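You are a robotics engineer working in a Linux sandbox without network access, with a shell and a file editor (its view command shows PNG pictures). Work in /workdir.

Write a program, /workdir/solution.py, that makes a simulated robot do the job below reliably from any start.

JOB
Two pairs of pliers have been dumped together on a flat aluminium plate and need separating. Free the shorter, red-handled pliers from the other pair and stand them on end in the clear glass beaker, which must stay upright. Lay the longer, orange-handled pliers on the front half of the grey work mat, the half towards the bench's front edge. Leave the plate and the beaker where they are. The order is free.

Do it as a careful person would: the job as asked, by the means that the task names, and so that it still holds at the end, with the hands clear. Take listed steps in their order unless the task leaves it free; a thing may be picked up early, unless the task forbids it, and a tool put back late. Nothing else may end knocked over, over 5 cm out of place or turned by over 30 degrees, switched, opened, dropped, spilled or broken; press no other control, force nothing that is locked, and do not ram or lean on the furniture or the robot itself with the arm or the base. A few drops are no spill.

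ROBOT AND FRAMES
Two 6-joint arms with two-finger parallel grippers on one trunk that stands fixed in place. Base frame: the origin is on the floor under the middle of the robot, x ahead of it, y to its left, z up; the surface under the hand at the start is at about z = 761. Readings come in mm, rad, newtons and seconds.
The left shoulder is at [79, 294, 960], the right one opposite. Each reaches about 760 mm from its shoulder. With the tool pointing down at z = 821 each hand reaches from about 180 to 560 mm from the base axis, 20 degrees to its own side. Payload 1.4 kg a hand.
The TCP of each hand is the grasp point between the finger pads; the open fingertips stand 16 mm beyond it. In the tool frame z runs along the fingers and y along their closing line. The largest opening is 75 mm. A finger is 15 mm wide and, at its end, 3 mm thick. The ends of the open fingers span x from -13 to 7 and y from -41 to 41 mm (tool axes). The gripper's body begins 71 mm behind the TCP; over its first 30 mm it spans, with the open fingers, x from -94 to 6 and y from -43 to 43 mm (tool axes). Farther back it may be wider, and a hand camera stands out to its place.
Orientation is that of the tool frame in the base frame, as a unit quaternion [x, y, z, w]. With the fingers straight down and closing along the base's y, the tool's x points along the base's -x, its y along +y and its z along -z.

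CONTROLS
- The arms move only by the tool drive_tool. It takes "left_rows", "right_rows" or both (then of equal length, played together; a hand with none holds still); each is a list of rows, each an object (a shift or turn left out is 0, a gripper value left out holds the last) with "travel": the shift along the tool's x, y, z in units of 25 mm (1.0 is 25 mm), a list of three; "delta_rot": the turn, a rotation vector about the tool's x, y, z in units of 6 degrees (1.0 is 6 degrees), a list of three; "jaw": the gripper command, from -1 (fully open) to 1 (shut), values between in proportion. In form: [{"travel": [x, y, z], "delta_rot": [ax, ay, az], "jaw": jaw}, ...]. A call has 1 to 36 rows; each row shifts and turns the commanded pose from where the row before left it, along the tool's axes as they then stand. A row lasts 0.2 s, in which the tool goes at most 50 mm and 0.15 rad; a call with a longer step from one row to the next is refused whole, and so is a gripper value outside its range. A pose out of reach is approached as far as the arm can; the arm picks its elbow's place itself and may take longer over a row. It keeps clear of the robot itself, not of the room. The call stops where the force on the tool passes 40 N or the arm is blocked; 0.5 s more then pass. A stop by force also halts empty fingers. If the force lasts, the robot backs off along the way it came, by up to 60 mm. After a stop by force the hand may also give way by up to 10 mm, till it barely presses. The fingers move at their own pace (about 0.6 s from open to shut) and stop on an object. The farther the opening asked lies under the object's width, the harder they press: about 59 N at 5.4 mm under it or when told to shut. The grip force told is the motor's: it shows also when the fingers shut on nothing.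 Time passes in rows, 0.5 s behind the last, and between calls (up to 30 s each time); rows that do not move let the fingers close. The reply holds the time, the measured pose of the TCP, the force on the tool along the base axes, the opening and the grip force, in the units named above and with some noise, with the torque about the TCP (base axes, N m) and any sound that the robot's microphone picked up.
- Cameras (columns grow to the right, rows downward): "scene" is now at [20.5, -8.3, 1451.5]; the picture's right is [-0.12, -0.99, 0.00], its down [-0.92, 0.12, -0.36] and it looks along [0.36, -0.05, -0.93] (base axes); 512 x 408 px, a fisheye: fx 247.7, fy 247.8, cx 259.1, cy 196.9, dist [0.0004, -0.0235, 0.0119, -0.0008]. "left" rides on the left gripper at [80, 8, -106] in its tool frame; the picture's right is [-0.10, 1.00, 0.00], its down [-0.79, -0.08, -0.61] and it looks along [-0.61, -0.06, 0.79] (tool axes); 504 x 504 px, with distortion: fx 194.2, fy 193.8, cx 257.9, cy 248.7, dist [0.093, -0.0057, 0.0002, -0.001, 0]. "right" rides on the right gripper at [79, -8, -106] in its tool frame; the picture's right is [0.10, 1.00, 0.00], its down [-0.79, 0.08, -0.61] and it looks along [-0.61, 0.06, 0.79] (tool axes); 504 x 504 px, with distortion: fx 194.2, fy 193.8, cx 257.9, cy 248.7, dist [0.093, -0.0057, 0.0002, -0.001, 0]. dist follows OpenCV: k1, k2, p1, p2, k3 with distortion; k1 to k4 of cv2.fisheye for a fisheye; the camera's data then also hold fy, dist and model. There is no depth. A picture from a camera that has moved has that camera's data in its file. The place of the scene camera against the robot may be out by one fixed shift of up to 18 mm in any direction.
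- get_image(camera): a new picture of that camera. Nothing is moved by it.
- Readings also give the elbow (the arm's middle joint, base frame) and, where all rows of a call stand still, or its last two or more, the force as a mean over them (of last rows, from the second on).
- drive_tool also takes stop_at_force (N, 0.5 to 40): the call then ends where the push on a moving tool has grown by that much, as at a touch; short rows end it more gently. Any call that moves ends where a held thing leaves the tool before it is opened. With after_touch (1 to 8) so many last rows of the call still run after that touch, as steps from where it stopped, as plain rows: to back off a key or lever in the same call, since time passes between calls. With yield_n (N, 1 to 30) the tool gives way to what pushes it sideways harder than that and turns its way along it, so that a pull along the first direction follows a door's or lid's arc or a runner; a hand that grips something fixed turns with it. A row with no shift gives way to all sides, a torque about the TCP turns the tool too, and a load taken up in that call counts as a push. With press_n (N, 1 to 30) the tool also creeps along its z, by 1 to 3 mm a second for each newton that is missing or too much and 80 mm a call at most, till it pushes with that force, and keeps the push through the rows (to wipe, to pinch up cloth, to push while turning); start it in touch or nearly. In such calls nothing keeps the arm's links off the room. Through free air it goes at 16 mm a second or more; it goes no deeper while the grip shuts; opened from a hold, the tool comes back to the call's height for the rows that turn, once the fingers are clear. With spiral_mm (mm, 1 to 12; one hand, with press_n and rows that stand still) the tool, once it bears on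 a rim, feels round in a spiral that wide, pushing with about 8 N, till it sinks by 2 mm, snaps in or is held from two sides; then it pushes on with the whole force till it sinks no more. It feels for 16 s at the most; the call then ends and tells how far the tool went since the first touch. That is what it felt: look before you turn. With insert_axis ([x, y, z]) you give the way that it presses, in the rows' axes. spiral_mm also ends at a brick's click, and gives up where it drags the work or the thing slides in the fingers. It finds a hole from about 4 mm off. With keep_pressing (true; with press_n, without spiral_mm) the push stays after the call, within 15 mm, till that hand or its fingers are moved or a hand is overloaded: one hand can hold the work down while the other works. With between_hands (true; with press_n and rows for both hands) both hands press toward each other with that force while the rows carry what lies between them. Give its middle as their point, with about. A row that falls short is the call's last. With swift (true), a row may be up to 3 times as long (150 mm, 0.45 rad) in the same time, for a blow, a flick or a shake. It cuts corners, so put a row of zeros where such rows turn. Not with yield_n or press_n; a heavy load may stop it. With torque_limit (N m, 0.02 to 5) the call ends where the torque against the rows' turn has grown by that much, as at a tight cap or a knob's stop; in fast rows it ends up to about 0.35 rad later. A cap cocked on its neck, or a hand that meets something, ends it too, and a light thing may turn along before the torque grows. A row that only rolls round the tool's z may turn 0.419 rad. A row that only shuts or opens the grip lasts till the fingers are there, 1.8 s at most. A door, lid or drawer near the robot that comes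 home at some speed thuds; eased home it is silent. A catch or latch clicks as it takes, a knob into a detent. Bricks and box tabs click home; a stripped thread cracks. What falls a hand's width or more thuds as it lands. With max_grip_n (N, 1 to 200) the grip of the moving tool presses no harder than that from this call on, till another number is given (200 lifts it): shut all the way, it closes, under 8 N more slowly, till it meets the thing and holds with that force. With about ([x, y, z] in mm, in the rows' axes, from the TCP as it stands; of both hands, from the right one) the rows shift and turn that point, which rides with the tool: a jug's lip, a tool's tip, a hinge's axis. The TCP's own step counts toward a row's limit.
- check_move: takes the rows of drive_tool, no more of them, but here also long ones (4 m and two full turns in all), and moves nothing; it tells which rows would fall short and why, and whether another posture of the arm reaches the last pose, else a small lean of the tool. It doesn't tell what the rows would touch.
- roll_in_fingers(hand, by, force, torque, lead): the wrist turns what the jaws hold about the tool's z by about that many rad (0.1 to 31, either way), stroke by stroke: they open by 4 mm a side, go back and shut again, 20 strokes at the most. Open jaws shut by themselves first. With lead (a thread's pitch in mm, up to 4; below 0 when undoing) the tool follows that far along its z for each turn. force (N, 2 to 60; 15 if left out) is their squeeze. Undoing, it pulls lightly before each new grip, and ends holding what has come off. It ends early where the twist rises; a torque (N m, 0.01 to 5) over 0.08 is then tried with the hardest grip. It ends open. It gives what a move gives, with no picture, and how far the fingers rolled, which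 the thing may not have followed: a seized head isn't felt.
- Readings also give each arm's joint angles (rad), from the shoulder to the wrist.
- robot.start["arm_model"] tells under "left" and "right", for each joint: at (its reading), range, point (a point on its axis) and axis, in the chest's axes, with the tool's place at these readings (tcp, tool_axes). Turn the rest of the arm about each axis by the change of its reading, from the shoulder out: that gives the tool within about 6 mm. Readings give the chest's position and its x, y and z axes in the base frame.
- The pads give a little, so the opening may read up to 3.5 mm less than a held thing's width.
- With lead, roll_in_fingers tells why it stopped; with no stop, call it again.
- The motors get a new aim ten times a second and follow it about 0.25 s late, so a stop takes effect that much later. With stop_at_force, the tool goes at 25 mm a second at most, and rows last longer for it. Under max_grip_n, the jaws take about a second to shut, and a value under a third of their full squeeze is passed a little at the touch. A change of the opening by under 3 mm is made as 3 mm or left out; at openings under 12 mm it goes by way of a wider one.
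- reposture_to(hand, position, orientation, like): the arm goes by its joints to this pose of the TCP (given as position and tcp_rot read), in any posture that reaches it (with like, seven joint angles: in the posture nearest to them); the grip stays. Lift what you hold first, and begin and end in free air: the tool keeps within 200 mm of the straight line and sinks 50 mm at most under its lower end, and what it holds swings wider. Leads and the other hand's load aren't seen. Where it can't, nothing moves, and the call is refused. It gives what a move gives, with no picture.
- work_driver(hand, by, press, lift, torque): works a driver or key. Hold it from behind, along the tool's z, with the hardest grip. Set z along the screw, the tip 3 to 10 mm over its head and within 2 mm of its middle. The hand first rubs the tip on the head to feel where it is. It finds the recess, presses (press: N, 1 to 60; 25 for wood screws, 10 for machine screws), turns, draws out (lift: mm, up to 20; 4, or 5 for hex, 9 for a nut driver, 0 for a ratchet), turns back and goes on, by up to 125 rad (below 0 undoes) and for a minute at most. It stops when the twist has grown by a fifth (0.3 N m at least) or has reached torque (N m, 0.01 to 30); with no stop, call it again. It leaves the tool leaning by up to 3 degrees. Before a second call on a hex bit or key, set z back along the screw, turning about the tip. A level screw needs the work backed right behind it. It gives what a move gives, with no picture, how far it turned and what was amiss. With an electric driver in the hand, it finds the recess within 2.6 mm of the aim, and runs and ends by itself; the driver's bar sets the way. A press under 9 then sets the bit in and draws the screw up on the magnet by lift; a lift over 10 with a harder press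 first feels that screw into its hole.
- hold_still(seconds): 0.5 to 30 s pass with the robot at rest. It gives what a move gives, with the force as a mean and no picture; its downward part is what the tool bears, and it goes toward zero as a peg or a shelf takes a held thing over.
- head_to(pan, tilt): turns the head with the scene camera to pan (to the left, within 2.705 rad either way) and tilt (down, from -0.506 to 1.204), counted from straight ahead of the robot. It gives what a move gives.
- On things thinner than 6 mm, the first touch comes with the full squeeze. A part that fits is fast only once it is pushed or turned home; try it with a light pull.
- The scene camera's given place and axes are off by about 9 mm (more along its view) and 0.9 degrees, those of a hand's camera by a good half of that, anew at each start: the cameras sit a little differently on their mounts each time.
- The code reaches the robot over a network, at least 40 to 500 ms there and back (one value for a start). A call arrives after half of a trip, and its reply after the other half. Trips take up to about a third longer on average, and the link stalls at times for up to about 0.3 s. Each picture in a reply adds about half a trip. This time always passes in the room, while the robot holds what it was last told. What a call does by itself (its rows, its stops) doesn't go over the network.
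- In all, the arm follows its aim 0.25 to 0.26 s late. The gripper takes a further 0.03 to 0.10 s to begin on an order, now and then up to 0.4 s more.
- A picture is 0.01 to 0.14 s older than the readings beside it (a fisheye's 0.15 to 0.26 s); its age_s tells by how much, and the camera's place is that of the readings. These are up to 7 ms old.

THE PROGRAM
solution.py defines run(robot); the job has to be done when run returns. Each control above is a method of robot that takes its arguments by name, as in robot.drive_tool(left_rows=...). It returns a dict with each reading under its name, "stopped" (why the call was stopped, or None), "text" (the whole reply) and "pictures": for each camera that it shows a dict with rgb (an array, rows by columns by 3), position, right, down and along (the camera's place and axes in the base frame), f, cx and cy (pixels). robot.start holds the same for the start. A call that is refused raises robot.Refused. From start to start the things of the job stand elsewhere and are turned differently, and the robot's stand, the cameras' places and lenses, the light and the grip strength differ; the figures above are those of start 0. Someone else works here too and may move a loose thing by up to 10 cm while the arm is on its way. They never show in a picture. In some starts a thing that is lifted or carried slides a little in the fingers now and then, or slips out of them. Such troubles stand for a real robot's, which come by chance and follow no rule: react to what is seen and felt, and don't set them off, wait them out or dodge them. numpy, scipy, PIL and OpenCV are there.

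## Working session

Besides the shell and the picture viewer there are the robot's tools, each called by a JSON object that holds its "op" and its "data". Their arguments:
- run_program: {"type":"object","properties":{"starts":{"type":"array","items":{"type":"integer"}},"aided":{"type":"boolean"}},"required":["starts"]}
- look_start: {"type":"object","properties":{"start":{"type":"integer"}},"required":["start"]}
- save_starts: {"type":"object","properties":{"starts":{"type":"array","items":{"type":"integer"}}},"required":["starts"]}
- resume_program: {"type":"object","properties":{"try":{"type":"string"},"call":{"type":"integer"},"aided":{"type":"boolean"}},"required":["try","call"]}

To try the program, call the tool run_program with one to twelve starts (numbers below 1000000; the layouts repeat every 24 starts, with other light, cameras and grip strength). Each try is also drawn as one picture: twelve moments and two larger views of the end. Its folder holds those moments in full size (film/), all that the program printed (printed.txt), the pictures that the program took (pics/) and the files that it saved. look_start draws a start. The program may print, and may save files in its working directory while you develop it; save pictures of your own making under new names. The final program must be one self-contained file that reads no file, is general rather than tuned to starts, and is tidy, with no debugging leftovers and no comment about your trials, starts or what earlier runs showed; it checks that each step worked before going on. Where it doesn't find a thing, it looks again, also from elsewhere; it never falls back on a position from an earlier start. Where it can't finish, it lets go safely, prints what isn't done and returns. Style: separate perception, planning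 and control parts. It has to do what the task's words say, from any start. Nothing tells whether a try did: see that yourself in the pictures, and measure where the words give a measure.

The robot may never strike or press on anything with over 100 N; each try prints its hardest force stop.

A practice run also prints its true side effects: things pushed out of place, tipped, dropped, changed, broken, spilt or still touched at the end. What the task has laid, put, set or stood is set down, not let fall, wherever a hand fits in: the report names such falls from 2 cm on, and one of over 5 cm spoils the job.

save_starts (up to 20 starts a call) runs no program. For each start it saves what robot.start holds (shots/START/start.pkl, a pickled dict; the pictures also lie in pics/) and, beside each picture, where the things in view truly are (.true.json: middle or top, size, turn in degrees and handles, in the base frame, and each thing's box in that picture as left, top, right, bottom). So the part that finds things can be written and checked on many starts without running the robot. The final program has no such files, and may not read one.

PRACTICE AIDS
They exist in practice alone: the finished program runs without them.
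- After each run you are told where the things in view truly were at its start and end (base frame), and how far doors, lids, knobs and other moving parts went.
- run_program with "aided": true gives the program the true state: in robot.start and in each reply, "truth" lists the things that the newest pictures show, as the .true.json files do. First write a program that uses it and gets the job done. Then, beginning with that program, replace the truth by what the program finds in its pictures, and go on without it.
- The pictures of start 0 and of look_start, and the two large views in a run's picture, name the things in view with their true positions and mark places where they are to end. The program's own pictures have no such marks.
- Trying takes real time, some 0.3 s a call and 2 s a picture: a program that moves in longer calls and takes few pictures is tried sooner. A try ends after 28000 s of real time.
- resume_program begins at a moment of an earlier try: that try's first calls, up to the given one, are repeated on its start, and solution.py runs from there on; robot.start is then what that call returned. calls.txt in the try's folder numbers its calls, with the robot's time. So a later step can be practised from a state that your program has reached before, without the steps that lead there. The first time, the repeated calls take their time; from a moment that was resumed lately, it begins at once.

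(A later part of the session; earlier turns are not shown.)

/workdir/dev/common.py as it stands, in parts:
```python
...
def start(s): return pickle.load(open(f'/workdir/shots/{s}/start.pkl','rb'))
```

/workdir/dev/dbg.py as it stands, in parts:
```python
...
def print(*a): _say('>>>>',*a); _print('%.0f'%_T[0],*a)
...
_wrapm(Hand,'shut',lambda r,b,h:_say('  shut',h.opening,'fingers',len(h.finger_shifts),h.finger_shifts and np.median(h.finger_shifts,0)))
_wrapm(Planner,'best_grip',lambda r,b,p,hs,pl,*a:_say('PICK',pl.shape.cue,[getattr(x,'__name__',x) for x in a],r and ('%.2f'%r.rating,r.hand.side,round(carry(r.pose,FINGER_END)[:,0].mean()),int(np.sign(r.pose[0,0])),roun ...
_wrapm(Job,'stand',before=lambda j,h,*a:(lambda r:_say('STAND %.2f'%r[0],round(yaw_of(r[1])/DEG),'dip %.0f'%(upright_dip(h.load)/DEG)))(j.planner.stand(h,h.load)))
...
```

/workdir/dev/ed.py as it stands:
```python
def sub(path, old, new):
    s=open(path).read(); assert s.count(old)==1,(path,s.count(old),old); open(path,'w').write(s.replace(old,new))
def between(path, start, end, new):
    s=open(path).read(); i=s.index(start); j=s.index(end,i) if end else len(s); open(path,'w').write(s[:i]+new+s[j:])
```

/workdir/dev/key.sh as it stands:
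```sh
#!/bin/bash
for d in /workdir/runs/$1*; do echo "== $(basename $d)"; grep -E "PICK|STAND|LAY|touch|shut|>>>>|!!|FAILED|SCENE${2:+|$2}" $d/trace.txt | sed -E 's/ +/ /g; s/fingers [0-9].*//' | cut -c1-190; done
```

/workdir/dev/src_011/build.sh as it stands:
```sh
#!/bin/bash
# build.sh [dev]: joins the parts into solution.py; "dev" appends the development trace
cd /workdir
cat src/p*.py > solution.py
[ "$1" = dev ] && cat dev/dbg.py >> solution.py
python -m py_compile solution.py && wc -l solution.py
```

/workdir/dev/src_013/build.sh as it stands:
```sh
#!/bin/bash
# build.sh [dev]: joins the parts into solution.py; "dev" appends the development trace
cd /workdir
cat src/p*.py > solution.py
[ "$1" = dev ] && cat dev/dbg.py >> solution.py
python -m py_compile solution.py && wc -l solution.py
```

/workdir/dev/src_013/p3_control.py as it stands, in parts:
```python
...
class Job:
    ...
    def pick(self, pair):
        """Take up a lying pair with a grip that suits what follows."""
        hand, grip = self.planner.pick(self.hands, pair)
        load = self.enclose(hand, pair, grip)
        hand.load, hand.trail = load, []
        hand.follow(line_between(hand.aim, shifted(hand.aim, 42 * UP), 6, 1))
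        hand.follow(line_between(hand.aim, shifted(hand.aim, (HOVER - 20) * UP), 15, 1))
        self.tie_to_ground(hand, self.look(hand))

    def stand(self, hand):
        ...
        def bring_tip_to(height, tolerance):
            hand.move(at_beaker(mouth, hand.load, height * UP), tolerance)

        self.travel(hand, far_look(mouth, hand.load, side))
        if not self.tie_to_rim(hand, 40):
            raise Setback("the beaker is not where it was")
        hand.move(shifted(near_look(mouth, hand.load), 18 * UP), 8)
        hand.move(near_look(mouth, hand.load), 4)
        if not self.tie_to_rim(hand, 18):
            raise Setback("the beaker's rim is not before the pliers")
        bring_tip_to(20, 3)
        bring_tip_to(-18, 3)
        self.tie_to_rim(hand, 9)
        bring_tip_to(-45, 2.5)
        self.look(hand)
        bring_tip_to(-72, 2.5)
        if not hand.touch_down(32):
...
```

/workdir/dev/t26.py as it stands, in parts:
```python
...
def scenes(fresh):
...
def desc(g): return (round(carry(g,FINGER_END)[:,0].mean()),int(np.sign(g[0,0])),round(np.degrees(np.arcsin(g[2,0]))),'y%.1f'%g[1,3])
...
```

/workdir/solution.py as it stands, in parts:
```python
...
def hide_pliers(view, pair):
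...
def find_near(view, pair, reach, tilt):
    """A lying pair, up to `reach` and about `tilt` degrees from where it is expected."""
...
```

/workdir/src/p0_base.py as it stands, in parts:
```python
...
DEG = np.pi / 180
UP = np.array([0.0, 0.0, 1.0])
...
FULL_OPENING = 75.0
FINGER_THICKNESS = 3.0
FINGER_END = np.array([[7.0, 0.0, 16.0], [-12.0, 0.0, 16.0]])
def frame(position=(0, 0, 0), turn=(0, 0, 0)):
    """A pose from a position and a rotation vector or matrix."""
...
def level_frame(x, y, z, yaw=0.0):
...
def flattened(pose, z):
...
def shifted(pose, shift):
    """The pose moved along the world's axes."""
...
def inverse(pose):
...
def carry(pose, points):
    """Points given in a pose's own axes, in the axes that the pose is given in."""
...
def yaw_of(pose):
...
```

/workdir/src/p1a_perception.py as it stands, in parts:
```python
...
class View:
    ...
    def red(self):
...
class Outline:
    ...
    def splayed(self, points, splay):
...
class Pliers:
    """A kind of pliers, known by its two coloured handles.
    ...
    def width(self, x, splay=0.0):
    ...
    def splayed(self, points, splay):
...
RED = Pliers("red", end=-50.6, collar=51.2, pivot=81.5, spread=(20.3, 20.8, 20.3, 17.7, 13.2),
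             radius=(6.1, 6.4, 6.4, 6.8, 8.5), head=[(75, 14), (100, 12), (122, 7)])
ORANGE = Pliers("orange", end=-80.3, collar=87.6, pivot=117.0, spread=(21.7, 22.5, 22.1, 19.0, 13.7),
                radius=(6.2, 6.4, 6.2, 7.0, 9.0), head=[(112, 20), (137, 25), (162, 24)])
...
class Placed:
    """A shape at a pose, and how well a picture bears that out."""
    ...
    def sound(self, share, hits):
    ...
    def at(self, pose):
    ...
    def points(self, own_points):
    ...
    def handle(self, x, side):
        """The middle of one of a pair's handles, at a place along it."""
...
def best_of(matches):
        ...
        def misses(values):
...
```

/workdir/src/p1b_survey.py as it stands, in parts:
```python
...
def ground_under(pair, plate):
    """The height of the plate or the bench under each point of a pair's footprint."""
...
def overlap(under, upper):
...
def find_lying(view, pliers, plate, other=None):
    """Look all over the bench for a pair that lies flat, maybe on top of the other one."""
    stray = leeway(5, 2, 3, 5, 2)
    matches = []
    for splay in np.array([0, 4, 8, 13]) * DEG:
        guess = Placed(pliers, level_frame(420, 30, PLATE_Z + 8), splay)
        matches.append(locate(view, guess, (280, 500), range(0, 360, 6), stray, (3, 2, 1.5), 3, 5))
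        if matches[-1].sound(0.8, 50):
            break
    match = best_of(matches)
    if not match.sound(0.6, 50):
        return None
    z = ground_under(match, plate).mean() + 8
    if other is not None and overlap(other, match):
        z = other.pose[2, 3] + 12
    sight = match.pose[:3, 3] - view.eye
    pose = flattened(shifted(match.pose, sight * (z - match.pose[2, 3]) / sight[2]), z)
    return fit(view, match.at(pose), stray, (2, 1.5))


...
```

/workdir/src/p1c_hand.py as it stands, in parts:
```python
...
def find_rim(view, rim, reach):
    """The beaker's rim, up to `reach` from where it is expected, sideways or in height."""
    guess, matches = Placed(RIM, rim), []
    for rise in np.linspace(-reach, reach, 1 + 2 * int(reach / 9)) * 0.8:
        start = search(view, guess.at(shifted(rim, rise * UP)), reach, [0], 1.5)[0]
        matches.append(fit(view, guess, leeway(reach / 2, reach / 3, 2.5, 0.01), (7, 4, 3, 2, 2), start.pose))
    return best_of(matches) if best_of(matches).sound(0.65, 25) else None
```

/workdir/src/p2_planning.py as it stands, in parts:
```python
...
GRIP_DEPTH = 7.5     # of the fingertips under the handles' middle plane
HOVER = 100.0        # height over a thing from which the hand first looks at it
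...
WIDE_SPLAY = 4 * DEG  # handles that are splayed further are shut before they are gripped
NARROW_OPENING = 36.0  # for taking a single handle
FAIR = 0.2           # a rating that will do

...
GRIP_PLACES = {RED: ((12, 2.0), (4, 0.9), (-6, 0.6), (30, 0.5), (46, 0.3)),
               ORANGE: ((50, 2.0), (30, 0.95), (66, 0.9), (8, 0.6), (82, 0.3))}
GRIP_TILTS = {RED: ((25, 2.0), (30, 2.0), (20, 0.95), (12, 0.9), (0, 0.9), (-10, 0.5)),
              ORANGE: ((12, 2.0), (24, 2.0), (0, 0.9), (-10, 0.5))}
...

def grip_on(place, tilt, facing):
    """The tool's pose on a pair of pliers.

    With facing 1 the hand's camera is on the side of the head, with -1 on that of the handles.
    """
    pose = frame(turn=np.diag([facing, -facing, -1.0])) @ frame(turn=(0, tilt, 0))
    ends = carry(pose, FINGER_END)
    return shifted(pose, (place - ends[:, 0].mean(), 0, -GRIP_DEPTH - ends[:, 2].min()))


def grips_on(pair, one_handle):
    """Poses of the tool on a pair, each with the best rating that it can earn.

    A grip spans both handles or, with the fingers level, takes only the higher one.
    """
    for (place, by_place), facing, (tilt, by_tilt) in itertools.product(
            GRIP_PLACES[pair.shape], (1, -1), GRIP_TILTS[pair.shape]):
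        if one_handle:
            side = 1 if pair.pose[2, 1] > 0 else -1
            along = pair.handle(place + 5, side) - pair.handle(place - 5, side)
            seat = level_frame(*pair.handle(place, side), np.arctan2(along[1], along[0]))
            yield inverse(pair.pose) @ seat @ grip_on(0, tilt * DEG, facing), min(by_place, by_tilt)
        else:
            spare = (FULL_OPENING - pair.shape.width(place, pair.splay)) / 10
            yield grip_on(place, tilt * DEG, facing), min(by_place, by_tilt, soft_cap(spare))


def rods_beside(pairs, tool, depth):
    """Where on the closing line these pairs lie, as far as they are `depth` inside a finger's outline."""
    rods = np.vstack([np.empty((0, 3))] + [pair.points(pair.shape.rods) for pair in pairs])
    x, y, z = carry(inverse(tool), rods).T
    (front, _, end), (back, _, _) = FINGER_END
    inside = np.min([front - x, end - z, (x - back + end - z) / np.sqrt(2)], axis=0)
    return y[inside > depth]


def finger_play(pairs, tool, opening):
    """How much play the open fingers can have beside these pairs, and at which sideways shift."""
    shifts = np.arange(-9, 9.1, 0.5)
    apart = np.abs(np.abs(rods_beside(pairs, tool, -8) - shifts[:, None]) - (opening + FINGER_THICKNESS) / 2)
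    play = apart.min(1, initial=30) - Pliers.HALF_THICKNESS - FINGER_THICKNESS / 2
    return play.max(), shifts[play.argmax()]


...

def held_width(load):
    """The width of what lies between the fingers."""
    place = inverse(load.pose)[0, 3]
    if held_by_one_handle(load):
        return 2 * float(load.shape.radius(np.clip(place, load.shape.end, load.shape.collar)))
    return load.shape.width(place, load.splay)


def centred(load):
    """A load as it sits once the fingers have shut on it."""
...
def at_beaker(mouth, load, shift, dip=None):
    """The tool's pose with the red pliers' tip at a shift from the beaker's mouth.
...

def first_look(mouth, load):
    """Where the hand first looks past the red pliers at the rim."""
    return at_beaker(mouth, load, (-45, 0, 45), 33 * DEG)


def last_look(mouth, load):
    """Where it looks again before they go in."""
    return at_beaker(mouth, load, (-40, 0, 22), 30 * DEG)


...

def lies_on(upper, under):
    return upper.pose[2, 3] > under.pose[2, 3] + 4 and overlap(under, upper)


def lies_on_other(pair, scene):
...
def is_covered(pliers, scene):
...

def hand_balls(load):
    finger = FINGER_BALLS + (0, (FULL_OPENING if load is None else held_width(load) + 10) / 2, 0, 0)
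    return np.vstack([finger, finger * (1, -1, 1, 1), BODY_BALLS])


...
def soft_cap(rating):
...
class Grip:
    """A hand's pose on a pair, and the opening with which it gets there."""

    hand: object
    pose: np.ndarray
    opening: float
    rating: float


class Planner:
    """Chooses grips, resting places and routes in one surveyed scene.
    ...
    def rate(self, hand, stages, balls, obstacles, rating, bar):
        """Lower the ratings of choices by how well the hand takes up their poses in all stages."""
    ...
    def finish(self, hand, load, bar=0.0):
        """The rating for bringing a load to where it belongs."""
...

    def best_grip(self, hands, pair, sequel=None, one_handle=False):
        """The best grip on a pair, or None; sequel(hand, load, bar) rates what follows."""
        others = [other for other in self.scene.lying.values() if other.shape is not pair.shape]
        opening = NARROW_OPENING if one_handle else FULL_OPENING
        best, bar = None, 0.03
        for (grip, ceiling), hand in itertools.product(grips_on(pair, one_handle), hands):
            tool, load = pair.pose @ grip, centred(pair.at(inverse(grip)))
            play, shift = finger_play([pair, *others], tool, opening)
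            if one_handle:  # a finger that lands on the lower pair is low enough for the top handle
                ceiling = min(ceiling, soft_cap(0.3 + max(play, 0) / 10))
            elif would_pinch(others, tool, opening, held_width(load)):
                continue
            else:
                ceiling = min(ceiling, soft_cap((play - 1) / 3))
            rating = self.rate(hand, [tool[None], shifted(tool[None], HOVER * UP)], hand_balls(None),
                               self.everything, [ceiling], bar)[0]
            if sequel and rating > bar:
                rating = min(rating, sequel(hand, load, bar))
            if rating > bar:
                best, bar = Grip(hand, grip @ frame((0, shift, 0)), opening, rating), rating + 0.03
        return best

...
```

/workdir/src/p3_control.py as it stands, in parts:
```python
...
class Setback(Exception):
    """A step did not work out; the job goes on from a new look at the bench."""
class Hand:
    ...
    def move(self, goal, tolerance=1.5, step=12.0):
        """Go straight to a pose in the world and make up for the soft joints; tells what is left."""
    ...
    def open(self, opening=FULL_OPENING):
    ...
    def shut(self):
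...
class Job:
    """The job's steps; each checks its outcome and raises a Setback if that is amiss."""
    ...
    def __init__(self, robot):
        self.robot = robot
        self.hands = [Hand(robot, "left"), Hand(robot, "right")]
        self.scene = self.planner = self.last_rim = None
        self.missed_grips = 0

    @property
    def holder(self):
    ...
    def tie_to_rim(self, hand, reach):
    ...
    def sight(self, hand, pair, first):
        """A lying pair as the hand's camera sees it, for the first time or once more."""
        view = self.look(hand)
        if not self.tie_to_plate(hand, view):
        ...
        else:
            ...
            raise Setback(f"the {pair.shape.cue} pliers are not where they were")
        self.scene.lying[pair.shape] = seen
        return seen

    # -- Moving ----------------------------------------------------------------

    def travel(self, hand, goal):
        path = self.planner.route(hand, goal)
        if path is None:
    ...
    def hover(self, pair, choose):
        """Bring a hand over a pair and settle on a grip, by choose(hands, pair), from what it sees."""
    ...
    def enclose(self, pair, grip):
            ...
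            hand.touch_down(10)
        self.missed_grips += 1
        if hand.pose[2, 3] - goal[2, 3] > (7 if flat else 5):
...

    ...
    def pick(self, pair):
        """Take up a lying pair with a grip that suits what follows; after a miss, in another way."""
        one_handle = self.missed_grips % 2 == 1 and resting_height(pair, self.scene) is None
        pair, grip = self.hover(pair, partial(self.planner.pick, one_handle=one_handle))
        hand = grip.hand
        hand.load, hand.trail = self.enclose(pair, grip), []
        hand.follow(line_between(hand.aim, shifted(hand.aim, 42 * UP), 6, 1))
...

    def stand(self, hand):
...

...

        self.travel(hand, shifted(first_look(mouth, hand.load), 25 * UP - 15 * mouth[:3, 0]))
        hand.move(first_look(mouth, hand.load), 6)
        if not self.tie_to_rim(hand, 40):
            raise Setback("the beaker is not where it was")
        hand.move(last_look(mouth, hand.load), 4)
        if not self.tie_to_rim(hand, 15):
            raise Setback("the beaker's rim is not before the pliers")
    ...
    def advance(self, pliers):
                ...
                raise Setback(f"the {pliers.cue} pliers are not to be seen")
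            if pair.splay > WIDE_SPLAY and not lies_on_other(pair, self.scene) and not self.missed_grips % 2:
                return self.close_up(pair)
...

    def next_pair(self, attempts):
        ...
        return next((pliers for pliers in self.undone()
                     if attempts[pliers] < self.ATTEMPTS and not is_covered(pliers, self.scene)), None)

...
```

View /workdir/dev/a.png

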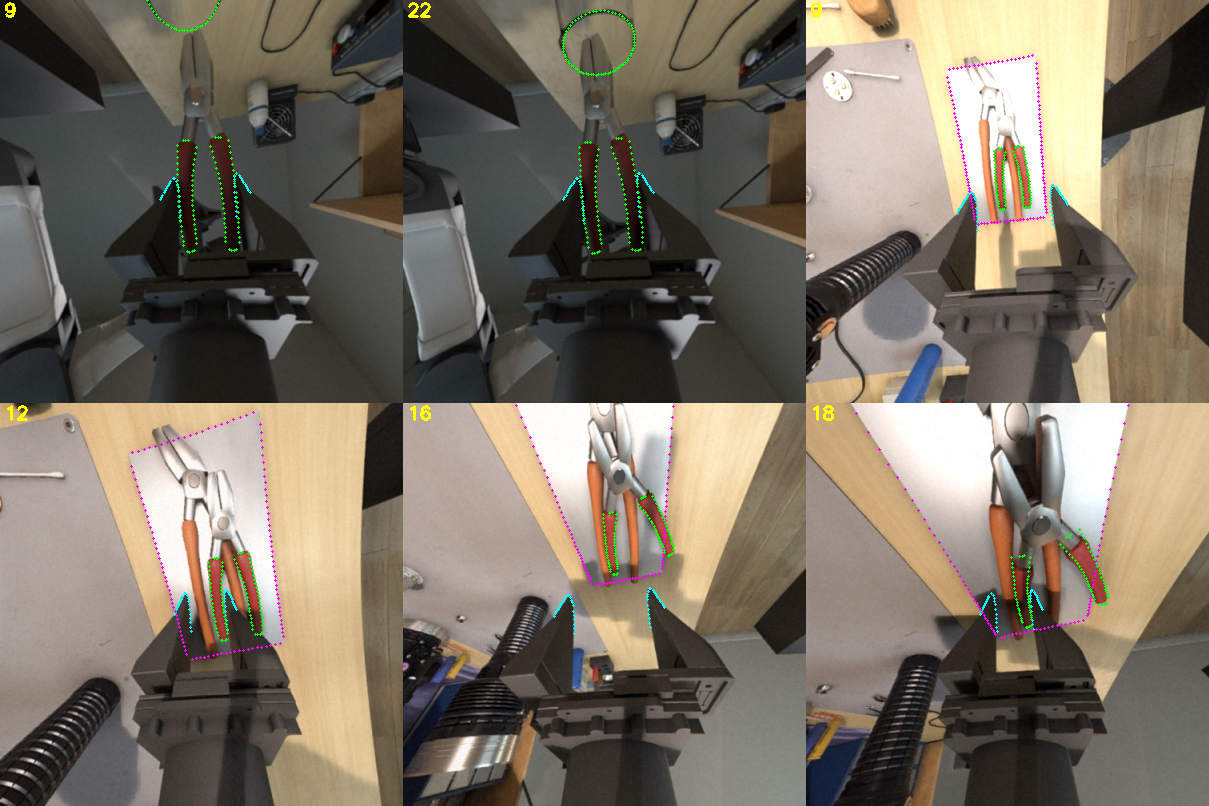

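```bash
cd /workdir && python - <<'EOF'
exec(open('dev/ed.py').read())
p='src/p2_planning.py'
sub(p,'NARROW_OPENING = 36.0  # for taking a single handle\n','')
between(p,'def grips_on','def rods_beside','''def grips_on(pair, handle):
    """Poses of the tool on a pair, each with the best rating that it can earn.

    With handle 0 they span both handles; with 1 or -1 the fingers stay level and take only one.
    """
    for (place, by_place), facing, (tilt, by_tilt) in itertools.product(
            GRIP_PLACES[pair.shape], (1, -1), GRIP_TILTS[pair.shape]):
        seat = frame((place, 0, 0))
        if handle:
            along = pair.handle(place + 5, handle) - pair.handle(place - 5, handle)
            seat = inverse(pair.pose) @ level_frame(*pair.handle(place, handle), np.arctan2(along[1], along[0]))
        yield seat @ grip_on(tilt * DEG, facing), min(by_place, by_tilt)


''')
between(p,'def grip_on(','def grips_on','''def grip_on(tilt, facing):
    """The tool's pose on a place of a pair of pliers.

    With facing 1 the hand's camera is on the side of the head, with -1 on that of the handles.
    """
    pose = frame(turn=np.diag([facing, -facing, -1.0])) @ frame(turn=(0, tilt, 0))
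    ends = carry(pose, FINGER_END)
    return shifted(pose, (-ends[:, 0].mean(), 0, -GRIP_DEPTH - ends[:, 2].min()))


''')
between(p,'def finger_play','def held_width','''def finger_places(pair, others, tool, width):
    """Rating, opening and sideways shift with which the fingers best get down beside a width.

    No part of another pair may get caught as they shut. One that lies deep is better missed,
    but a finger that lands on it is low enough.
    """
    out = width / 2 + np.arange(2, 24, 0.5)
    caught = rods_beside(others, tool, 3.5)
    ratings = []
    for side in (1, -1):
        clear, landing = (
            np.abs(side * rods - out[:, None]).min(1, initial=30) - Pliers.HALF_THICKNESS - FINGER_THICKNESS / 2
            for rods in (rods_beside([pair, *others], tool, -8),
                         np.r_[rods_beside([pair], tool, -8), rods_beside(others, tool, 0)]))
        limit = (side * caught)[side * caught > width / 2 - 3].min(initial=np.inf)
        rating = np.maximum(soft_cap((clear - 1) / 3), 0.25 * soft_cap((landing - 1) / 3))
        ratings.append(np.where(out < limit, rating, 0))
    openings, shifts = out[:, None] + out - FINGER_THICKNESS, (out[:, None] - out) / 2
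    rating = np.minimum.outer(*ratings) * (openings <= FULL_OPENING) * (np.abs(shifts) <= 9)
    best = np.unravel_index(np.argmax(rating - 0.001 * np.abs(shifts)), rating.shape)
    return rating[best], openings[best], shifts[best]


''')
between(p,'def lies_on(','def hand_balls','''def piled(scene):
    """Whether the red pliers lie on the orange ones."""
    return len(scene.lying) == 2 and overlap(scene.lying[ORANGE], scene.lying[RED])


def resting_height(pair, scene):
    """The height of a pair's middle if it lies flat on one surface, else None."""
    ground = ground_under(pair, scene.plate)
    if piled(scene) or np.mean(ground == np.median(ground)) < 0.8:
        return None
    return np.median(ground) + 7.5


''')
between(p,'    def best_grip',None,'''    def best_grip(self, hands, pair, sequel=None, handle=0):
        """The best grip on a pair, or None; sequel(hand, load, bar) rates what follows."""
        others = [other for other in self.scene.lying.values() if other.shape is not pair.shape]
        best, bar = None, 0.03
        for grip, ceiling in grips_on(pair, handle):
            tool, load = pair.pose @ grip, centred(pair.at(inverse(grip)))
            play, opening, shift = finger_places(pair, others, tool, held_width(pair.at(inverse(grip))))
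            for hand in hands:
                rating = self.rate(hand, [tool[None], shifted(tool[None], HOVER * UP)], hand_balls(None),
                                   self.everything, [min(ceiling, play)], bar)[0]
                if sequel and rating > bar:
                    rating = min(rating, sequel(hand, load, bar))
                if rating > bar:
                    best, bar = Grip(hand, handle, grip @ frame((0, shift, 0)), opening, rating), rating + 0.03
        return best

    def pick(self, hands, pair, misses):
        """A grip that serves to the end, or else the best one for putting the pair aside.

        `misses` lists the handles of the grips that have just failed; those are trusted less.
        """
        def trust(grip):
            return grip.rating * 0.15 ** misses.count(grip.handle) if grip else 0

        grips = [self.best_grip(hands, pair, self.finish)]
        if trust(grips[0]) < FAIR:
            grips += [self.best_grip(hands, pair, self.put_aside, handle) for handle in (0, 1, -1)]
        return max(grips, key=trust)


''')
sub(p,'''    hand: object
    pose''','''    hand: object
    handle: int
    pose''')
between(p,'def first_look','def last_look','''def first_look(mouth, load, side=0):
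    """Where the hand first looks past the red pliers at the rim, from straight before it or from a side."""
    return at_beaker(mouth, load, (-50 - 15 * abs(side), 45 * side, 42), 37 * DEG)


''')
p='src/p1c_hand.py'
sub(p,"    return best_of(matches) if best_of(matches).sound(0.65, 25) else None","    match = best_of(matches)\n    return match if match.sound(0.65, 25) or match.sound(0.85, 18) else None")
p='src/p3_control.py'
sub(p,"self.missed_grips = 0\n\n","self.misses = []\n\n")
sub(p,"self.missed_grips += 1","self.misses.append(grip.handle)")
sub(p,"self.missed_grips = 0\n        return","self.misses.clear()\n        return")
between(p,'        """Take up a lying pair','        hand = grip.hand\n        hand.load','''        """Take up a lying pair with a grip that suits what follows."""
        pair, grip = self.hover(pair, partial(self.planner.pick, misses=self.misses))
''')
sub(p,'''        hand.move(first_look(mouth, hand.load), 6)
        if not self.tie_to_rim(hand, 40):
            raise''','''        for side in (0, 1, -1):
            hand.move(first_look(mouth, hand.load, side), 6)
            if self.tie_to_rim(hand, 40):
                break
        else:
            raise''')
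sub(p,"if not self.tie_to_rim(hand, 15):","if not self.tie_to_rim(hand, 18):")
sub(p,"and not lies_on_other(pair, self.scene) and not self.missed_grips % 2:","and not piled(self.scene) and not self.misses:")
sub(p,"and not is_covered(pliers, self.scene))","and (pliers is RED or not piled(self.scene)))")
sub('dev/dbg.py',"float(round(r.pose[1,3],1))","float(round(r.pose[1,3],1)),float(r.opening)")
EOF
src/build.sh dev; cd dev; cat > t46.py <<'EOF'
# random piles
from t26 import *
from scipy.optimize import linprog
def rest(o,x,y,yaw,splay):
    r=Placed(RED,level_frame(x,y,0,yaw),splay); loc=RED.splayed(RED.rods,splay); a=r.points(RED.rods)[:,None]; b=o.points(ORANGE.rods)
    ap=np.linalg.norm((a-b)[...,:2],axis=-1); h=np.maximum(np.where(ap<13.5,b[:,2]+np.sqrt(np.maximum(13.5**2-ap**2,0)),0).max(1),776)
    s=linprog([1,0,45],A_ub=-np.c_[np.ones(len(loc)),loc[:,1],loc[:,0]],b_ub=-h,bounds=[(None,None)]*3)
    return s.fun,r.at(level_frame(x,y,s.x[0],yaw)@frame(turn=(np.arctan(s.x[1]),-np.arctan(s.x[2]),0)))
def piles(o,n,seed):
    rng=np.random.default_rng(seed)
    for k in range(n):
        p=np.r_[o.pose[:2,3]+rng.normal(0,[16,12]),yaw_of(o.pose)+rng.normal(0,12*DEG),rng.choice([0,0,0,4,12])*DEG]; e,r=rest(o,*p)
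        for i in range(rng.choice([0,25])):
            q=p+rng.normal(0,[2,1,.03,0]); e2,r2=rest(o,*q)
            if e2<e-0.4: p,e,r=q,e2,r2
        yield r
if __name__=='__main__':
  res=[]
  for n,sc,hands in scenes(0):
    if n not in (0,11,4,7): continue
    o=sc.lying[ORANGE]=Placed(ORANGE,flattened(sc.lying[ORANGE].pose,776)); P=Planner(sc); red=sc.lying[RED]
    for z,roll in ((790,8),(785,6.5)):
        r=sc.lying[RED]=red.at(flattened(red.pose,z)@frame(turn=(roll*DEG,-2.5*DEG,0))); g=P.pick(hands,r,[]); print(n,'%.2f'%g.rating,desc(g.pose),g.opening)
    for r in piles(o,20,n):
        r=sc.lying[RED]=r.at(shifted(r.pose,-2*UP)); g=P.pick(hands[:1],r,[])
        res.append((g.rating if g else 0,g.handle if g else 9,bool(g and P.finish(g.hand,centred(r.at(inverse(g.pose))))>.05)))
        if not g or g.rating<.2: print('  poor',res[-1],(inverse(o.pose)@r.pose)[:3,3],ypr(inverse(o.pose)@r.pose),r.splay/DEG)
  res=np.array(res); print(np.percentile(res[:,0],[5,10,25,50,75]).round(2).tolist(),np.unique(res[:,1],return_counts=True),res[:,2].mean())
EOF
time python t46.py
```

```text
1686 solution.py
0 0.68 (12, 1, 20, 'y-5.7') 74.94164545606264
0 0.72 (12, 1, 25, 'y-5.5') 74.67818543478948
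4 0.76 (12, 1, 30, 'y-5.5') 74.8553538322677
4 0.90 (12, 1, 30, 'y-5.0') 74.8553538322677
7 0.65 (12, 1, 25, 'y-5.8') 74.86109573224056
7 0.76 (4, 1, 25, 'y-5.8') 74.99833409311759
11 0.67 (12, 1, 25, 'y-5.2') 74.80329461971985
11 0.69 (12, 1, 25, 'y-4.8') 74.80329461971985
[0.3, 0.43, 0.66, 0.9, 1.0] (array([-1.,  0.,  1.]), array([11, 46, 23])) 0.5375
real	1m9.907s
user	1m7.669s
sys	0m0.293s
```

```bash
cd /workdir && python - <<'EOF'
exec(open('dev/ed.py').read())
p='src/p3_control.py'
sub(p,'''        self.scene.lying[pair.shape] = seen
        return seen
''','''        self.scene.lying[pair.shape] = seen
        if first and piled(self.scene):
            hide_pliers(view, seen)
            under = self.scene.lying[ORANGE]
            self.scene.lying[ORANGE] = find_near(view, under, 8, 1) or under
        return seen
''')
sub('dev/dbg.py',"float(r.opening)","round(r.opening)")
EOF
cat > dev/exp_piles.py <<'EOF'

# ---- experiment: drop the red pair back on the pile a few times ----
Job.ATTEMPTS=20; _drops=[0]; _pick=Job.pick
def _pick2(job,pair):
    _pick(job,pair); h=job.holder
    if pair.shape is RED and _drops[0]<3:
        rng=np.random.default_rng(int(abs(job.robot.start['left_position'][0])*10)+_drops[0]); _drops[0]+=1
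        o=job.scene.lying[ORANGE].pose
        goal=level_frame(*(o[:2,3]+rng.uniform(-1,1,2)*[22,15]),825,yaw_of(o)+rng.uniform(-14,14)*DEG)@frame(turn=(rng.uniform(-10,10)*DEG,0,0))
        h.move(shifted(goal,50*UP)@inverse(h.load.pose),8); h.move(goal@inverse(h.load.pose),5); h.open(); h.move(shifted(h.pose,70*UP),10); h.trail=[]
        raise Setback('induced')
Job.pick=_pick2
EOF
src/build.sh dev && cat dev/exp_piles.py >> solution.py
```

```text
1690 solution.py
```

{"op": "run_program", "data": {"starts": [17,11,6], "aided": true}}

```text
start 17: the program ran to its end; ended at 443 s after 269 calls; force stops 0; side effects: none; picture: runs/017_start17/film.png
truly, at the start (base frame, mm): pliers middle [370.0, 135.0, 789.0], turned -91.0 degrees; beaker top [349.0, -267.0, 765.0], turned -26.0 degrees; water pump pliers middle [370.0, 129.0, 777.0], turned -90.0 degrees; grey work mat top [580.0, 265.0, 762.0], turned -90.0 degrees; aluminium cooling plate middle [370.0, 130.0, 765.0], turned -90.0 degrees; lab beaker middle [347.0, -266.0, 808.0], turned -26.0 degrees; big fan flashlight button middle [540.0, 288.0, 910.0], slid to -0.0 (shut 0.0, open 1.0); big fan flashlight middle [573.0, 278.0, 882.0], turned 73.0 degrees; nail brush middle [510.0, -85.0, 778.0], turned -85.0 degrees; solder spool middle [541.0, -196.0, 782.0], turned -60.0 degrees; cotton swab middle [545.0, 5.0, 764.0], turned -10.0 degrees; big fan flashlight tail cap middle [574.0, 278.0, 772.0], turned 73.0 degrees; cotton swab middle [592.0, -94.0, 763.0], turned 4.0 degrees; cotton swab middle [596.0, -72.0, 763.0], turned -3.0 degrees; led board middle [600.0, 15.0, 764.0], turned -90.0 degrees
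truly, at the end (base frame, mm): pliers middle [342.0, 338.0, 768.0], turned -152.0 degrees; beaker top [349.0, -267.0, 765.0], turned -26.0 degrees; water pump pliers middle [521.0, 159.0, 770.0], turned 93.0 degrees; grey work mat top [580.0, 265.0, 762.0], turned -90.0 degrees; lab beaker middle [347.0, -266.0, 808.0], turned -26.0 degrees; big fan flashlight middle [573.0, 278.0, 882.0], turned 73.0 degrees; alcohol bottle cap middle [525.0, -635.0, 894.0], turned -80.0 degrees; soldering iron cord middle [543.0, -400.0, 767.0]; battery pack middle [570.0, 525.0, 816.0], turned 60.0 degrees; battery cell middle [532.0, 606.0, 799.0], turned -90.0 degrees; alcohol bottle middle [525.0, -635.0, 830.0], turned -80.0 degrees; aluminium cooling plate middle [371.0, 130.0, 765.0], turned -90.0 degrees; cell rack middle [515.0, 640.0, 776.0], turned -90.0 degrees; solder spool middle [541.0, -196.0, 782.0], turned -60.0 degrees; battery cell middle [532.0, 674.0, 799.0], turned -20.0 degrees; big fan flashlight tail cap middle [574.0, 278.0, 772.0], turned 73.0 degrees
truly, parts that move: big fan flashlight button slides from 0 (shut) to 1 (open) mm: -0 at the start, -0 to -0 on the way, -0 at the end; fine tweezers arm turns from 0 (shut) to 2 (open) degrees: -0 at the start, -0 to -0 on the way, -0 at the end; big fan flashlight cooling fan turns from 0 (shut) to 360 (open) degrees: -0 at the start, -0 to -0 on the way, -0 at the end
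39 Setback: induced.
78 Setback: the fingers did not shut on the red pliers alone.
121 Setback: induced.
178 Setback: induced.
243 Setback: no hand has a useful grip on the red pliers.
249 Setback: no hand has a useful grip on the red pliers.
255 Setback: no hand has a useful grip on the red pliers.
261 Setback: no hand has a useful grip on the red pliers.
267 Setback: no hand has a useful grip on the red pliers.
272 Setback: no hand has a useful grip on the red pliers.
278 Setback: no hand has a useful grip on the red pliers.
283 Setback: no hand has a useful grip on the red pliers.
289 Setback: no hand has a useful grip on the red pliers.
295 Setback: no hand has a useful grip on the red pliers.
300 Setback: no hand has a useful grip on the red pliers.
306 Setback: no hand has a useful grip on the red pliers.
311 Setback: no hand has a useful grip on the red pliers.
317 Setback: no hand has a useful grip on the red pliers.
322 Setback: no hand has a useful grip on the red pliers.
443 Not done: the red pliers do not stand in the beaker.
T 443

start 11: the program ran to its end; ended at 466 s after 345 calls; force stops 0; side effects: none; picture: runs/017_start11/film.png
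truly, at the start (base frame, mm): pliers middle [420.0, 135.0, 789.0], turned -91.0 degrees; beaker top [446.0, -98.0, 765.0], turned -114.0 degrees; water pump pliers middle [420.0, 129.0, 777.0], turned -90.0 degrees; grey work mat top [630.0, 265.0, 762.0], turned -90.0 degrees; aluminium cooling plate middle [420.0, 130.0, 765.0], turned -90.0 degrees; lab beaker middle [447.0, -96.0, 808.0], turned -114.0 degrees; big fan flashlight middle [623.0, 278.0, 882.0], turned 73.0 degrees; big fan flashlight tail cap middle [624.0, 278.0, 772.0], turned 73.0 degrees; cotton swab middle [595.0, 5.0, 764.0], turned -10.0 degrees; nail brush middle [560.0, -85.0, 778.0], turned -85.0 degrees; led board middle [650.0, 15.0, 764.0], turned -90.0 degrees; solder spool middle [591.0, -196.0, 782.0], turned -60.0 degrees; fine tweezers arm middle [684.0, -4.0, 765.0], turned to -0.0 degrees (shut 0.0, open 2.0)
truly, at the end (base frame, mm): pliers middle [458.0, -89.0, 851.0], turned -129.0 degrees; beaker top [445.0, -98.0, 765.0], turned -115.0 degrees; water pump pliers middle [569.0, 210.0, 770.0], turned 93.0 degrees; grey work mat top [630.0, 265.0, 762.0], turned -90.0 degrees; big fan flashlight middle [623.0, 278.0, 882.0], turned 73.0 degrees; alcohol bottle cap middle [575.0, -635.0, 894.0], turned -80.0 degrees; aluminium cooling plate middle [421.0, 130.0, 765.0], turned -90.0 degrees; soldering iron cord middle [593.0, -400.0, 767.0]; lab beaker middle [446.0, -97.0, 808.0], turned -115.0 degrees; battery pack middle [620.0, 525.0, 816.0], turned 60.0 degrees; alcohol bottle middle [575.0, -635.0, 830.0], turned -80.0 degrees; battery cell middle [582.0, 606.0, 799.0], turned -90.0 degrees
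truly, parts that move: fine tweezers arm turns from 0 (shut) to 2 (open) degrees: -0 at the start, -0 to -0 on the way, -0 at the end; big fan flashlight button slides from 0 (shut) to 1 (open) mm: -0 at the start, -0 to -0 on the way, -0 at the end; big fan flashlight cooling fan turns from 0 (shut) to 360 (open) degrees: -0 at the start, -0 to -0 on the way, -0 at the end; charger lid turns from 0 (shut) to 105 (open) degrees: -0 at the start, -0 to -0 on the way, -0 at the end; charger go key slides from 0 (shut) to 2 (open) mm: -0 at the start, -0 to -0 on the way, -0 at the end
43 Setback: induced.
84 Setback: induced.
123 Setback: induced.
159 Setback: the fingers did not shut on the red pliers alone.
242 Setback: the red pliers are not where they were.
278 Setback: the fingers do not get round the red pliers.
320 Setback: the red pliers have slipped out of the fingers.
T 466

start 6: the program ran to its end; ended at 689 s after 400 calls; force stops 0; side effects: none; picture: runs/017_start6/film.png
truly, at the start (base frame, mm): pliers middle [370.0, 85.0, 789.0], turned -91.0 degrees; beaker top [293.0, -127.0, 765.0], turned -137.0 degrees; water pump pliers middle [370.0, 79.0, 777.0], turned -90.0 degrees; grey work mat top [580.0, 215.0, 762.0], turned -90.0 degrees; big fan flashlight button middle [540.0, 238.0, 910.0], slid to -0.0 (shut 0.0, open 1.0); big fan flashlight middle [573.0, 228.0, 882.0], turned 73.0 degrees; lab beaker middle [294.0, -126.0, 808.0], turned -137.0 degrees; aluminium cooling plate middle [370.0, 80.0, 765.0], turned -90.0 degrees; big fan flashlight tail cap middle [574.0, 228.0, 772.0], turned 73.0 degrees; nail brush middle [510.0, -135.0, 778.0], turned -85.0 degrees; battery pack middle [570.0, 475.0, 816.0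], turned 60.0 degrees; cotton swab middle [545.0, -45.0, 764.0], turned -10.0 degrees; solder spool middle [541.0, -246.0, 782.0], turned -60.0 degrees; battery cell middle [532.0, 556.0, 799.0], turned -90.0 degrees; led board middle [600.0, -35.0, 764.0], turned -90.0 degrees; solder spool middle [723.0, 109.0, 783.0], turned -113.0 degrees
truly, at the end (base frame, mm): pliers middle [331.0, 304.0, 768.0], turned -153.0 degrees; water pump pliers middle [515.0, 190.0, 770.0], turned 92.0 degrees; grey work mat top [580.0, 215.0, 762.0], turned -90.0 degrees; lab beaker middle [294.0, -126.0, 808.0], turned -137.0 degrees; big fan flashlight middle [573.0, 228.0, 882.0], turned 73.0 degrees; battery pack middle [570.0, 475.0, 816.0], turned 60.0 degrees; battery cell middle [532.0, 556.0, 799.0], turned -90.0 degrees; soldering iron cord middle [543.0, -450.0, 767.0]; alcohol bottle cap middle [525.0, -685.0, 894.0], turned -80.0 degrees; cell rack middle [515.0, 590.0, 776.0], turned -90.0 degrees; solder spool middle [541.0, -246.0, 782.0], turned -60.0 degrees; battery cell middle [532.0, 624.0, 799.0], turned -20.0 degrees; alcohol bottle middle [525.0, -685.0, 830.0], turned -80.0 degrees; aluminium cooling plate middle [371.0, 80.0, 765.0], turned -90.0 degrees; soldering iron middle [644.0, -330.0, 807.0], turned 0.0 degrees
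truly, parts that move: big fan flashlight button slides from 0 (shut) to 1 (open) mm: -0 at the start, -0 to -0 on the way, -0 at the end; fine tweezers arm turns from 0 (shut) to 2 (open) degrees: -0 at the start, -0 to -0 on the way, -0 at the end; big fan flashlight cooling fan turns from 0 (shut) to 360 (open) degrees: -0 at the start, -0 to -0 on the way, -0 at the end
48 Setback: induced.
82 Setback: the fingers did not shut on the red pliers alone.
138 Setback: the red pliers have slipped out of the fingers.
190 Setback: the red pliers have slipped out of the fingers.
254 Setback: induced.
298 Setback: the red pliers have slipped out of the fingers.
345 Setback: induced.
380 Setback: the red pliers have slipped out of the fingers.
422 Setback: the fingers did not shut on the red pliers alone.
495 Setback: no hand has a useful grip on the red pliers.
501 Setback: no hand has a useful grip on the red pliers.
508 Setback: no hand has a useful grip on the red pliers.
515 Setback: no hand has a useful grip on the red pliers.
522 Setback: no hand has a useful grip on the red pliers.
528 Setback: no hand has a useful grip on the red pliers.
534 Setback: no hand has a useful grip on the red pliers.
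540 Setback: no hand has a useful grip on the red pliers.
547 Setback: no hand has a useful grip on the red pliers.
553 Setback: no hand has a useful grip on the red pliers.
688 Not done: the red pliers do not stand in the beaker.
T 688
```

```bash
cd /workdir; for s in 17 6; do echo == $s; grep -E "PICK|LAY|touch|shut|>>>>|FAILED|SCENE|near" runs/017_start$s/trace.txt | sed -E 's/ +/ /g; s/fingers [0-9].*//; s/SCENE plate.*stands//; s/PICK red //' | awk '!/ near /{if(p)print p; p=""; print; next} {p=$0}' | awk '!/None$/' | cut -c1-125 | sed -n '6,200p' | head -$([ $s = 17 ] && echo 36 || echo 72); done
```

```text
== 17
 28.7 shut 52.9 
 38.8 >>>> Setback: induced.
 43.8 #9  False {'orange': [362, 164, 776, -91, 0, 81], 'red': [347, 156, 787, -81, -1, 91]}
 43.8 ['finish'] ('0.38', 'left', 12, 1, 25, 8.8, 75)
 51.5 #10 near 48/42 [359.4 163.3 775.5] [-91.2 -1.2 -0.2] splay 0.0
 51.5 ['finish'] ('0.10', 'left', 12, 1, 12, 7.7, 75)
 51.5 ['put_aside', 0] ('0.50', 'left', 30, 1, 0, 7.0, 75)
 51.5 ['put_aside', 1] ('1.01', 'left', 12, 1, 17, 25.1, 41)
 51.5 ['put_aside', -1] ('0.69', 'left', 3, 1, 5, -21.6, 49)
 68.5 #13 near 71/73 [345.6 155.3 781.7] [-83.9 -10.2 -2.7] splay 0.4
 76.6 shut 23.8 
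 77.8 >>>> Setback: the fingers did not shut on the red pliers alone.
 86.9 #14  False {'orange': [360, 163, 776, -89, 0, 82], 'red': [345, 158, 788, -81, -1, 88]}
 86.9 ['finish'] ('0.38', 'left', 12, 1, 25, 8.8, 75)
 96.0 #15 near 43/42 [356.3 162.4 775.9] [-89.1 -1. 0.1] splay 0.1
 96.0 ['put_aside', 0] ('0.61', 'left', 12, -1, 12, 7.0, 75)
 96.0 ['put_aside', 1] ('1.02', 'left', 12, 1, 17, 23.9, 39)
 96.0 ['put_aside', -1] ('0.90', 'left', 4, 1, 18, -22.0, 48)
104.7 #18 near 67/67 [344.9 147.9 784.5] [-84.4 -8.3 -4.7] splay -0.2
110.1 shut 13.4 
121.2 >>>> Setback: induced.
126.4 #20  False {'orange': [375, 159, 775, -101, 11, 80], 'red': [338, 173, 787, -88, 13, 92]}
126.4 ['put_aside', 1] ('0.95', 'left', 18, -1, 22, 33.3, 45)
126.4 ['put_aside', -1] ('0.76', 'left', 10, -1, 2, -37.7, 23)
142.2 #21 near 71/75 [372. 159.2 775.1] [-101.4 -0.5 -0.6] splay 11.1
142.2 ['put_aside', 1] ('0.90', 'left', 17, 1, -11, 33.5, 39)
142.2 ['put_aside', -1] ('0.60', 'left', 0, 1, 14, -41.5, 24)
153.7 #22 near 67/70 [372.4 160.5 774.4] [-101.4 -0.8 -0.5] splay 11.2
153.7 ['put_aside', 1] ('0.90', 'left', 17, 1, -6, 33.8, 39)
153.7 ['put_aside', -1] ('0.60', 'left', 1, 1, 18, -41.1, 25)
162.5 #25 near 79/94 [338.3 173.4 778.6] [-90.4 -7.9 -0.2] splay 13.0
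165.9 shut 13.4 
169.8 #26 held FAILED 15/62 change [-0.7 0.7 2.2] [0.4 5.5 3.9] grip at [21. 33.7 5.4] splay 12.0
177.6 >>>> Setback: induced.
182.8 #27  False {'orange': [375, 159, 775, -101, 10, 77], 'red': [382, 155, 787, -99, 13, 94]}
182.8 ['put_aside', 1] ('0.95', 'left', 18, -1, 25, 33.3, 48)
== 6
 36.6 shut 53.4 
 47.5 >>>> Setback: induced.
 52.8 #9  False {'orange': [377, 106, 776, -91, 0, 78], 'red': [365, 118, 787, -87, -2, 92]}
 52.8 ['finish'] ('0.81', 'left', 12, 1, 20, 8.5, 75)
 60.9 #10 near 36/35 [376.4 106.6 775.5] [-91.3 -0.4 0.3] splay 0.3
 60.9 ['put_aside', 0] ('0.50', 'left', 30, 1, 0, 7.5, 75)
 60.9 ['put_aside', 1] ('0.95', 'left', 12, 1, 13, 23.2, 41)
 60.9 ['put_aside', -1] ('0.90', 'left', 11, -1, 16, -21.6, 35)
 72.5 #13 near 71/72 [364.4 117.4 783.8] [-86.9 -7.1 -12. ] splay 0.2
 81.0 shut 26.5 
 82.4 >>>> Setback: the fingers did not shut on the red pliers alone.
 92.3 #14  False {'orange': [378, 106, 776, -90, 0, 81], 'red': [365, 117, 788, -85, -1, 94]}
 92.3 ['finish'] ('0.38', 'left', 12, 1, 25, 8.5, 75)
101.7 #15 near 39/38 [377.3 106. 775.8] [-91.3 -0.7 0.2] splay 0.3
101.7 ['put_aside', 0] ('0.50', 'left', 30, -1, -10, 7.2, 75)
101.7 ['put_aside', 1] ('0.90', 'left', 13, 1, 6, 24.3, 41)
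101.7 ['put_aside', -1] ('0.90', 'left', 12, -1, 15, -22.8, 40)
114.8 #16 near 38/37 [377.2 106.1 775.8] [-90.7 -0.7 0.2] splay -0.0
114.8 ['put_aside', 1] ('0.50', 'left', 31, 1, 19, 20.1, 38)
114.8 ['put_aside', -1] ('0.90', 'left', 12, -1, 11, -24.3, 35)
129.0 #19 near 66/77 [365.6 117. 786.6] [-86.5 -2.3 -14.8] splay 1.1
135.8 shut 13.6 
138.1 >>>> Setback: the red pliers have slipped out of the fingers.
146.0 #20  False {'orange': [378, 106, 776, -90, 0, 74], 'red': [374, 120, 787, -97, 12, 91]}
146.0 ['put_aside', 0] ('0.11', 'left', 46, -1, 25, 0.2, 75)
146.0 ['put_aside', 1] ('0.95', 'left', 17, -1, 23, 32.0, 47)
146.0 ['put_aside', -1] ('0.90', 'left', 17, -1, 15, -32.7, 57)
164.3 #21 near 44/43 [377.3 106. 776. ] [-90.5 -0.5 0. ] splay 0.1
164.3 ['put_aside', 0] ('0.29', 'left', 46, -1, 25, 0.0, 74)
164.3 ['put_aside', 1] ('0.95', 'left', 16, -1, 28, 33.1, 48)
164.3 ['put_aside', -1] ('0.50', 'left', 16, -1, 2, -33.2, 57)
180.3 #24 near 74/76 [373.3 120.5 782.6] [-98.1 -8.8 4.7] splay 11.4
186.2 shut 14.3 
190.4 >>>> Setback: the red pliers have slipped out of the fingers.
200.5 #25  False {'orange': [381, 107, 776, -91, 0, 77], 'red': [391, 121, 788, -86, 6, 94]}
200.5 ['put_aside', 0] ('0.30', 'left', 46, -1, 0, -4.8, 75)
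200.5 ['put_aside', 1] ('0.90', 'left', 14, 1, -2, 26.0, 57)
200.5 ['put_aside', -1] ('0.90', 'left', 15, -1, 14, -31.0, 43)
212.1 #26 near 40/40 [378.9 106.8 775.1] [-91.7 -0.7 0.2] splay 0.0
212.1 ['put_aside', 0] ('0.30', 'left', 46, -1, 0, 0.0, 74)
212.1 ['put_aside', 1] ('0.33', 'left', 33, 1, 5, 22.9, 44)
212.1 ['put_aside', -1] ('0.90', 'left', 16, -1, 14, -34.7, 44)
223.7 #27 plate FAILED 65/93
223.7 #27 near 45/44 [379.1 107. 775.7] [-92.2 -0.6 0.3] splay 0.0
223.7 ['put_aside', 0] ('0.30', 'left', 46, 1, -10, 0.0, 75)
223.7 ['put_aside', 1] ('0.30', 'left', -2, 1, -15, 30.8, 19)
223.7 ['put_aside', -1] ('0.90', 'left', 17, -1, 12, -35.8, 44)
230.3 #28 plate FAILED 47/71
238.3 #30 near 74/78 [391.9 121.6 783.3] [-87.6 -3.8 -9.1] splay 8.7
241.4 shut 14.6 
254.5 >>>> Setback: induced.
261.6 #32  False {'orange': [384, 109, 776, -92, 1, 71], 'red': [359, 117, 788, -78, 13, 93]}
261.6 ['put_aside', 1] ('0.93', 'left', 18, -1, 21, 34.6, 41)
261.6 ['put_aside', -1] ('0.90', 'left', 18, -1, 13, -34.3, 26)
276.4 #33 plate FAILED 63/92
276.4 #33 near 51/54 [381.2 107.4 776. ] [-91.1 -1.5 0.3] splay 0.4
276.4 ['put_aside', 0] ('0.18', 'left', 46, -1, 20, 0.0, 75)
276.4 ['put_aside', 1] ('0.95', 'left', 18, -1, 22, 35.8, 42)
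276.4 ['put_aside', -1] ('0.90', 'left', 9, -1, 7, -35.6, 26)
290.8 #36 near 73/77 [358.1 116.8 782.2] [-80.4 -7.2 7.7] splay 12.4
295.7 shut 13.3 
297.8 >>>> Setback: the red pliers have slipped out of the fingers.
306.6 #37  False {'orange': [383, 108, 776, -91, 1, 73], 'red': [378, 120, 788, -91, 0, 94]}
306.6 ['finish'] ('1.01', 'left', 12, 1, 25, 4.2, 75)
317.1 #38 near FAILED 19/15 [380.6 107.2 775.1] [-91.8 -1. 0.8] splay 0.8
317.1 ['finish'] ('1.00', 'left', 12, 1, 25, 5.0, 75)
329.9 #41 near 87/94 [376.1 119.6 789.4] [-91.4 -3.4 1.9] splay -0.0
333.8 shut 53.7 
344.9 >>>> Setback: induced.
350.3 #43  False {'orange': [382, 108, 776, -90, 0, 82], 'red': [400, 104, 787, -94, -1, 93]}
350.3 ['finish'] ('0.38', 'left', 12, 1, 20, -8.8, 75)
358.2 #44 near 57/55 [379.9 107.2 775.7] [-90.6 -0.7 -0.4] splay 0.1
```

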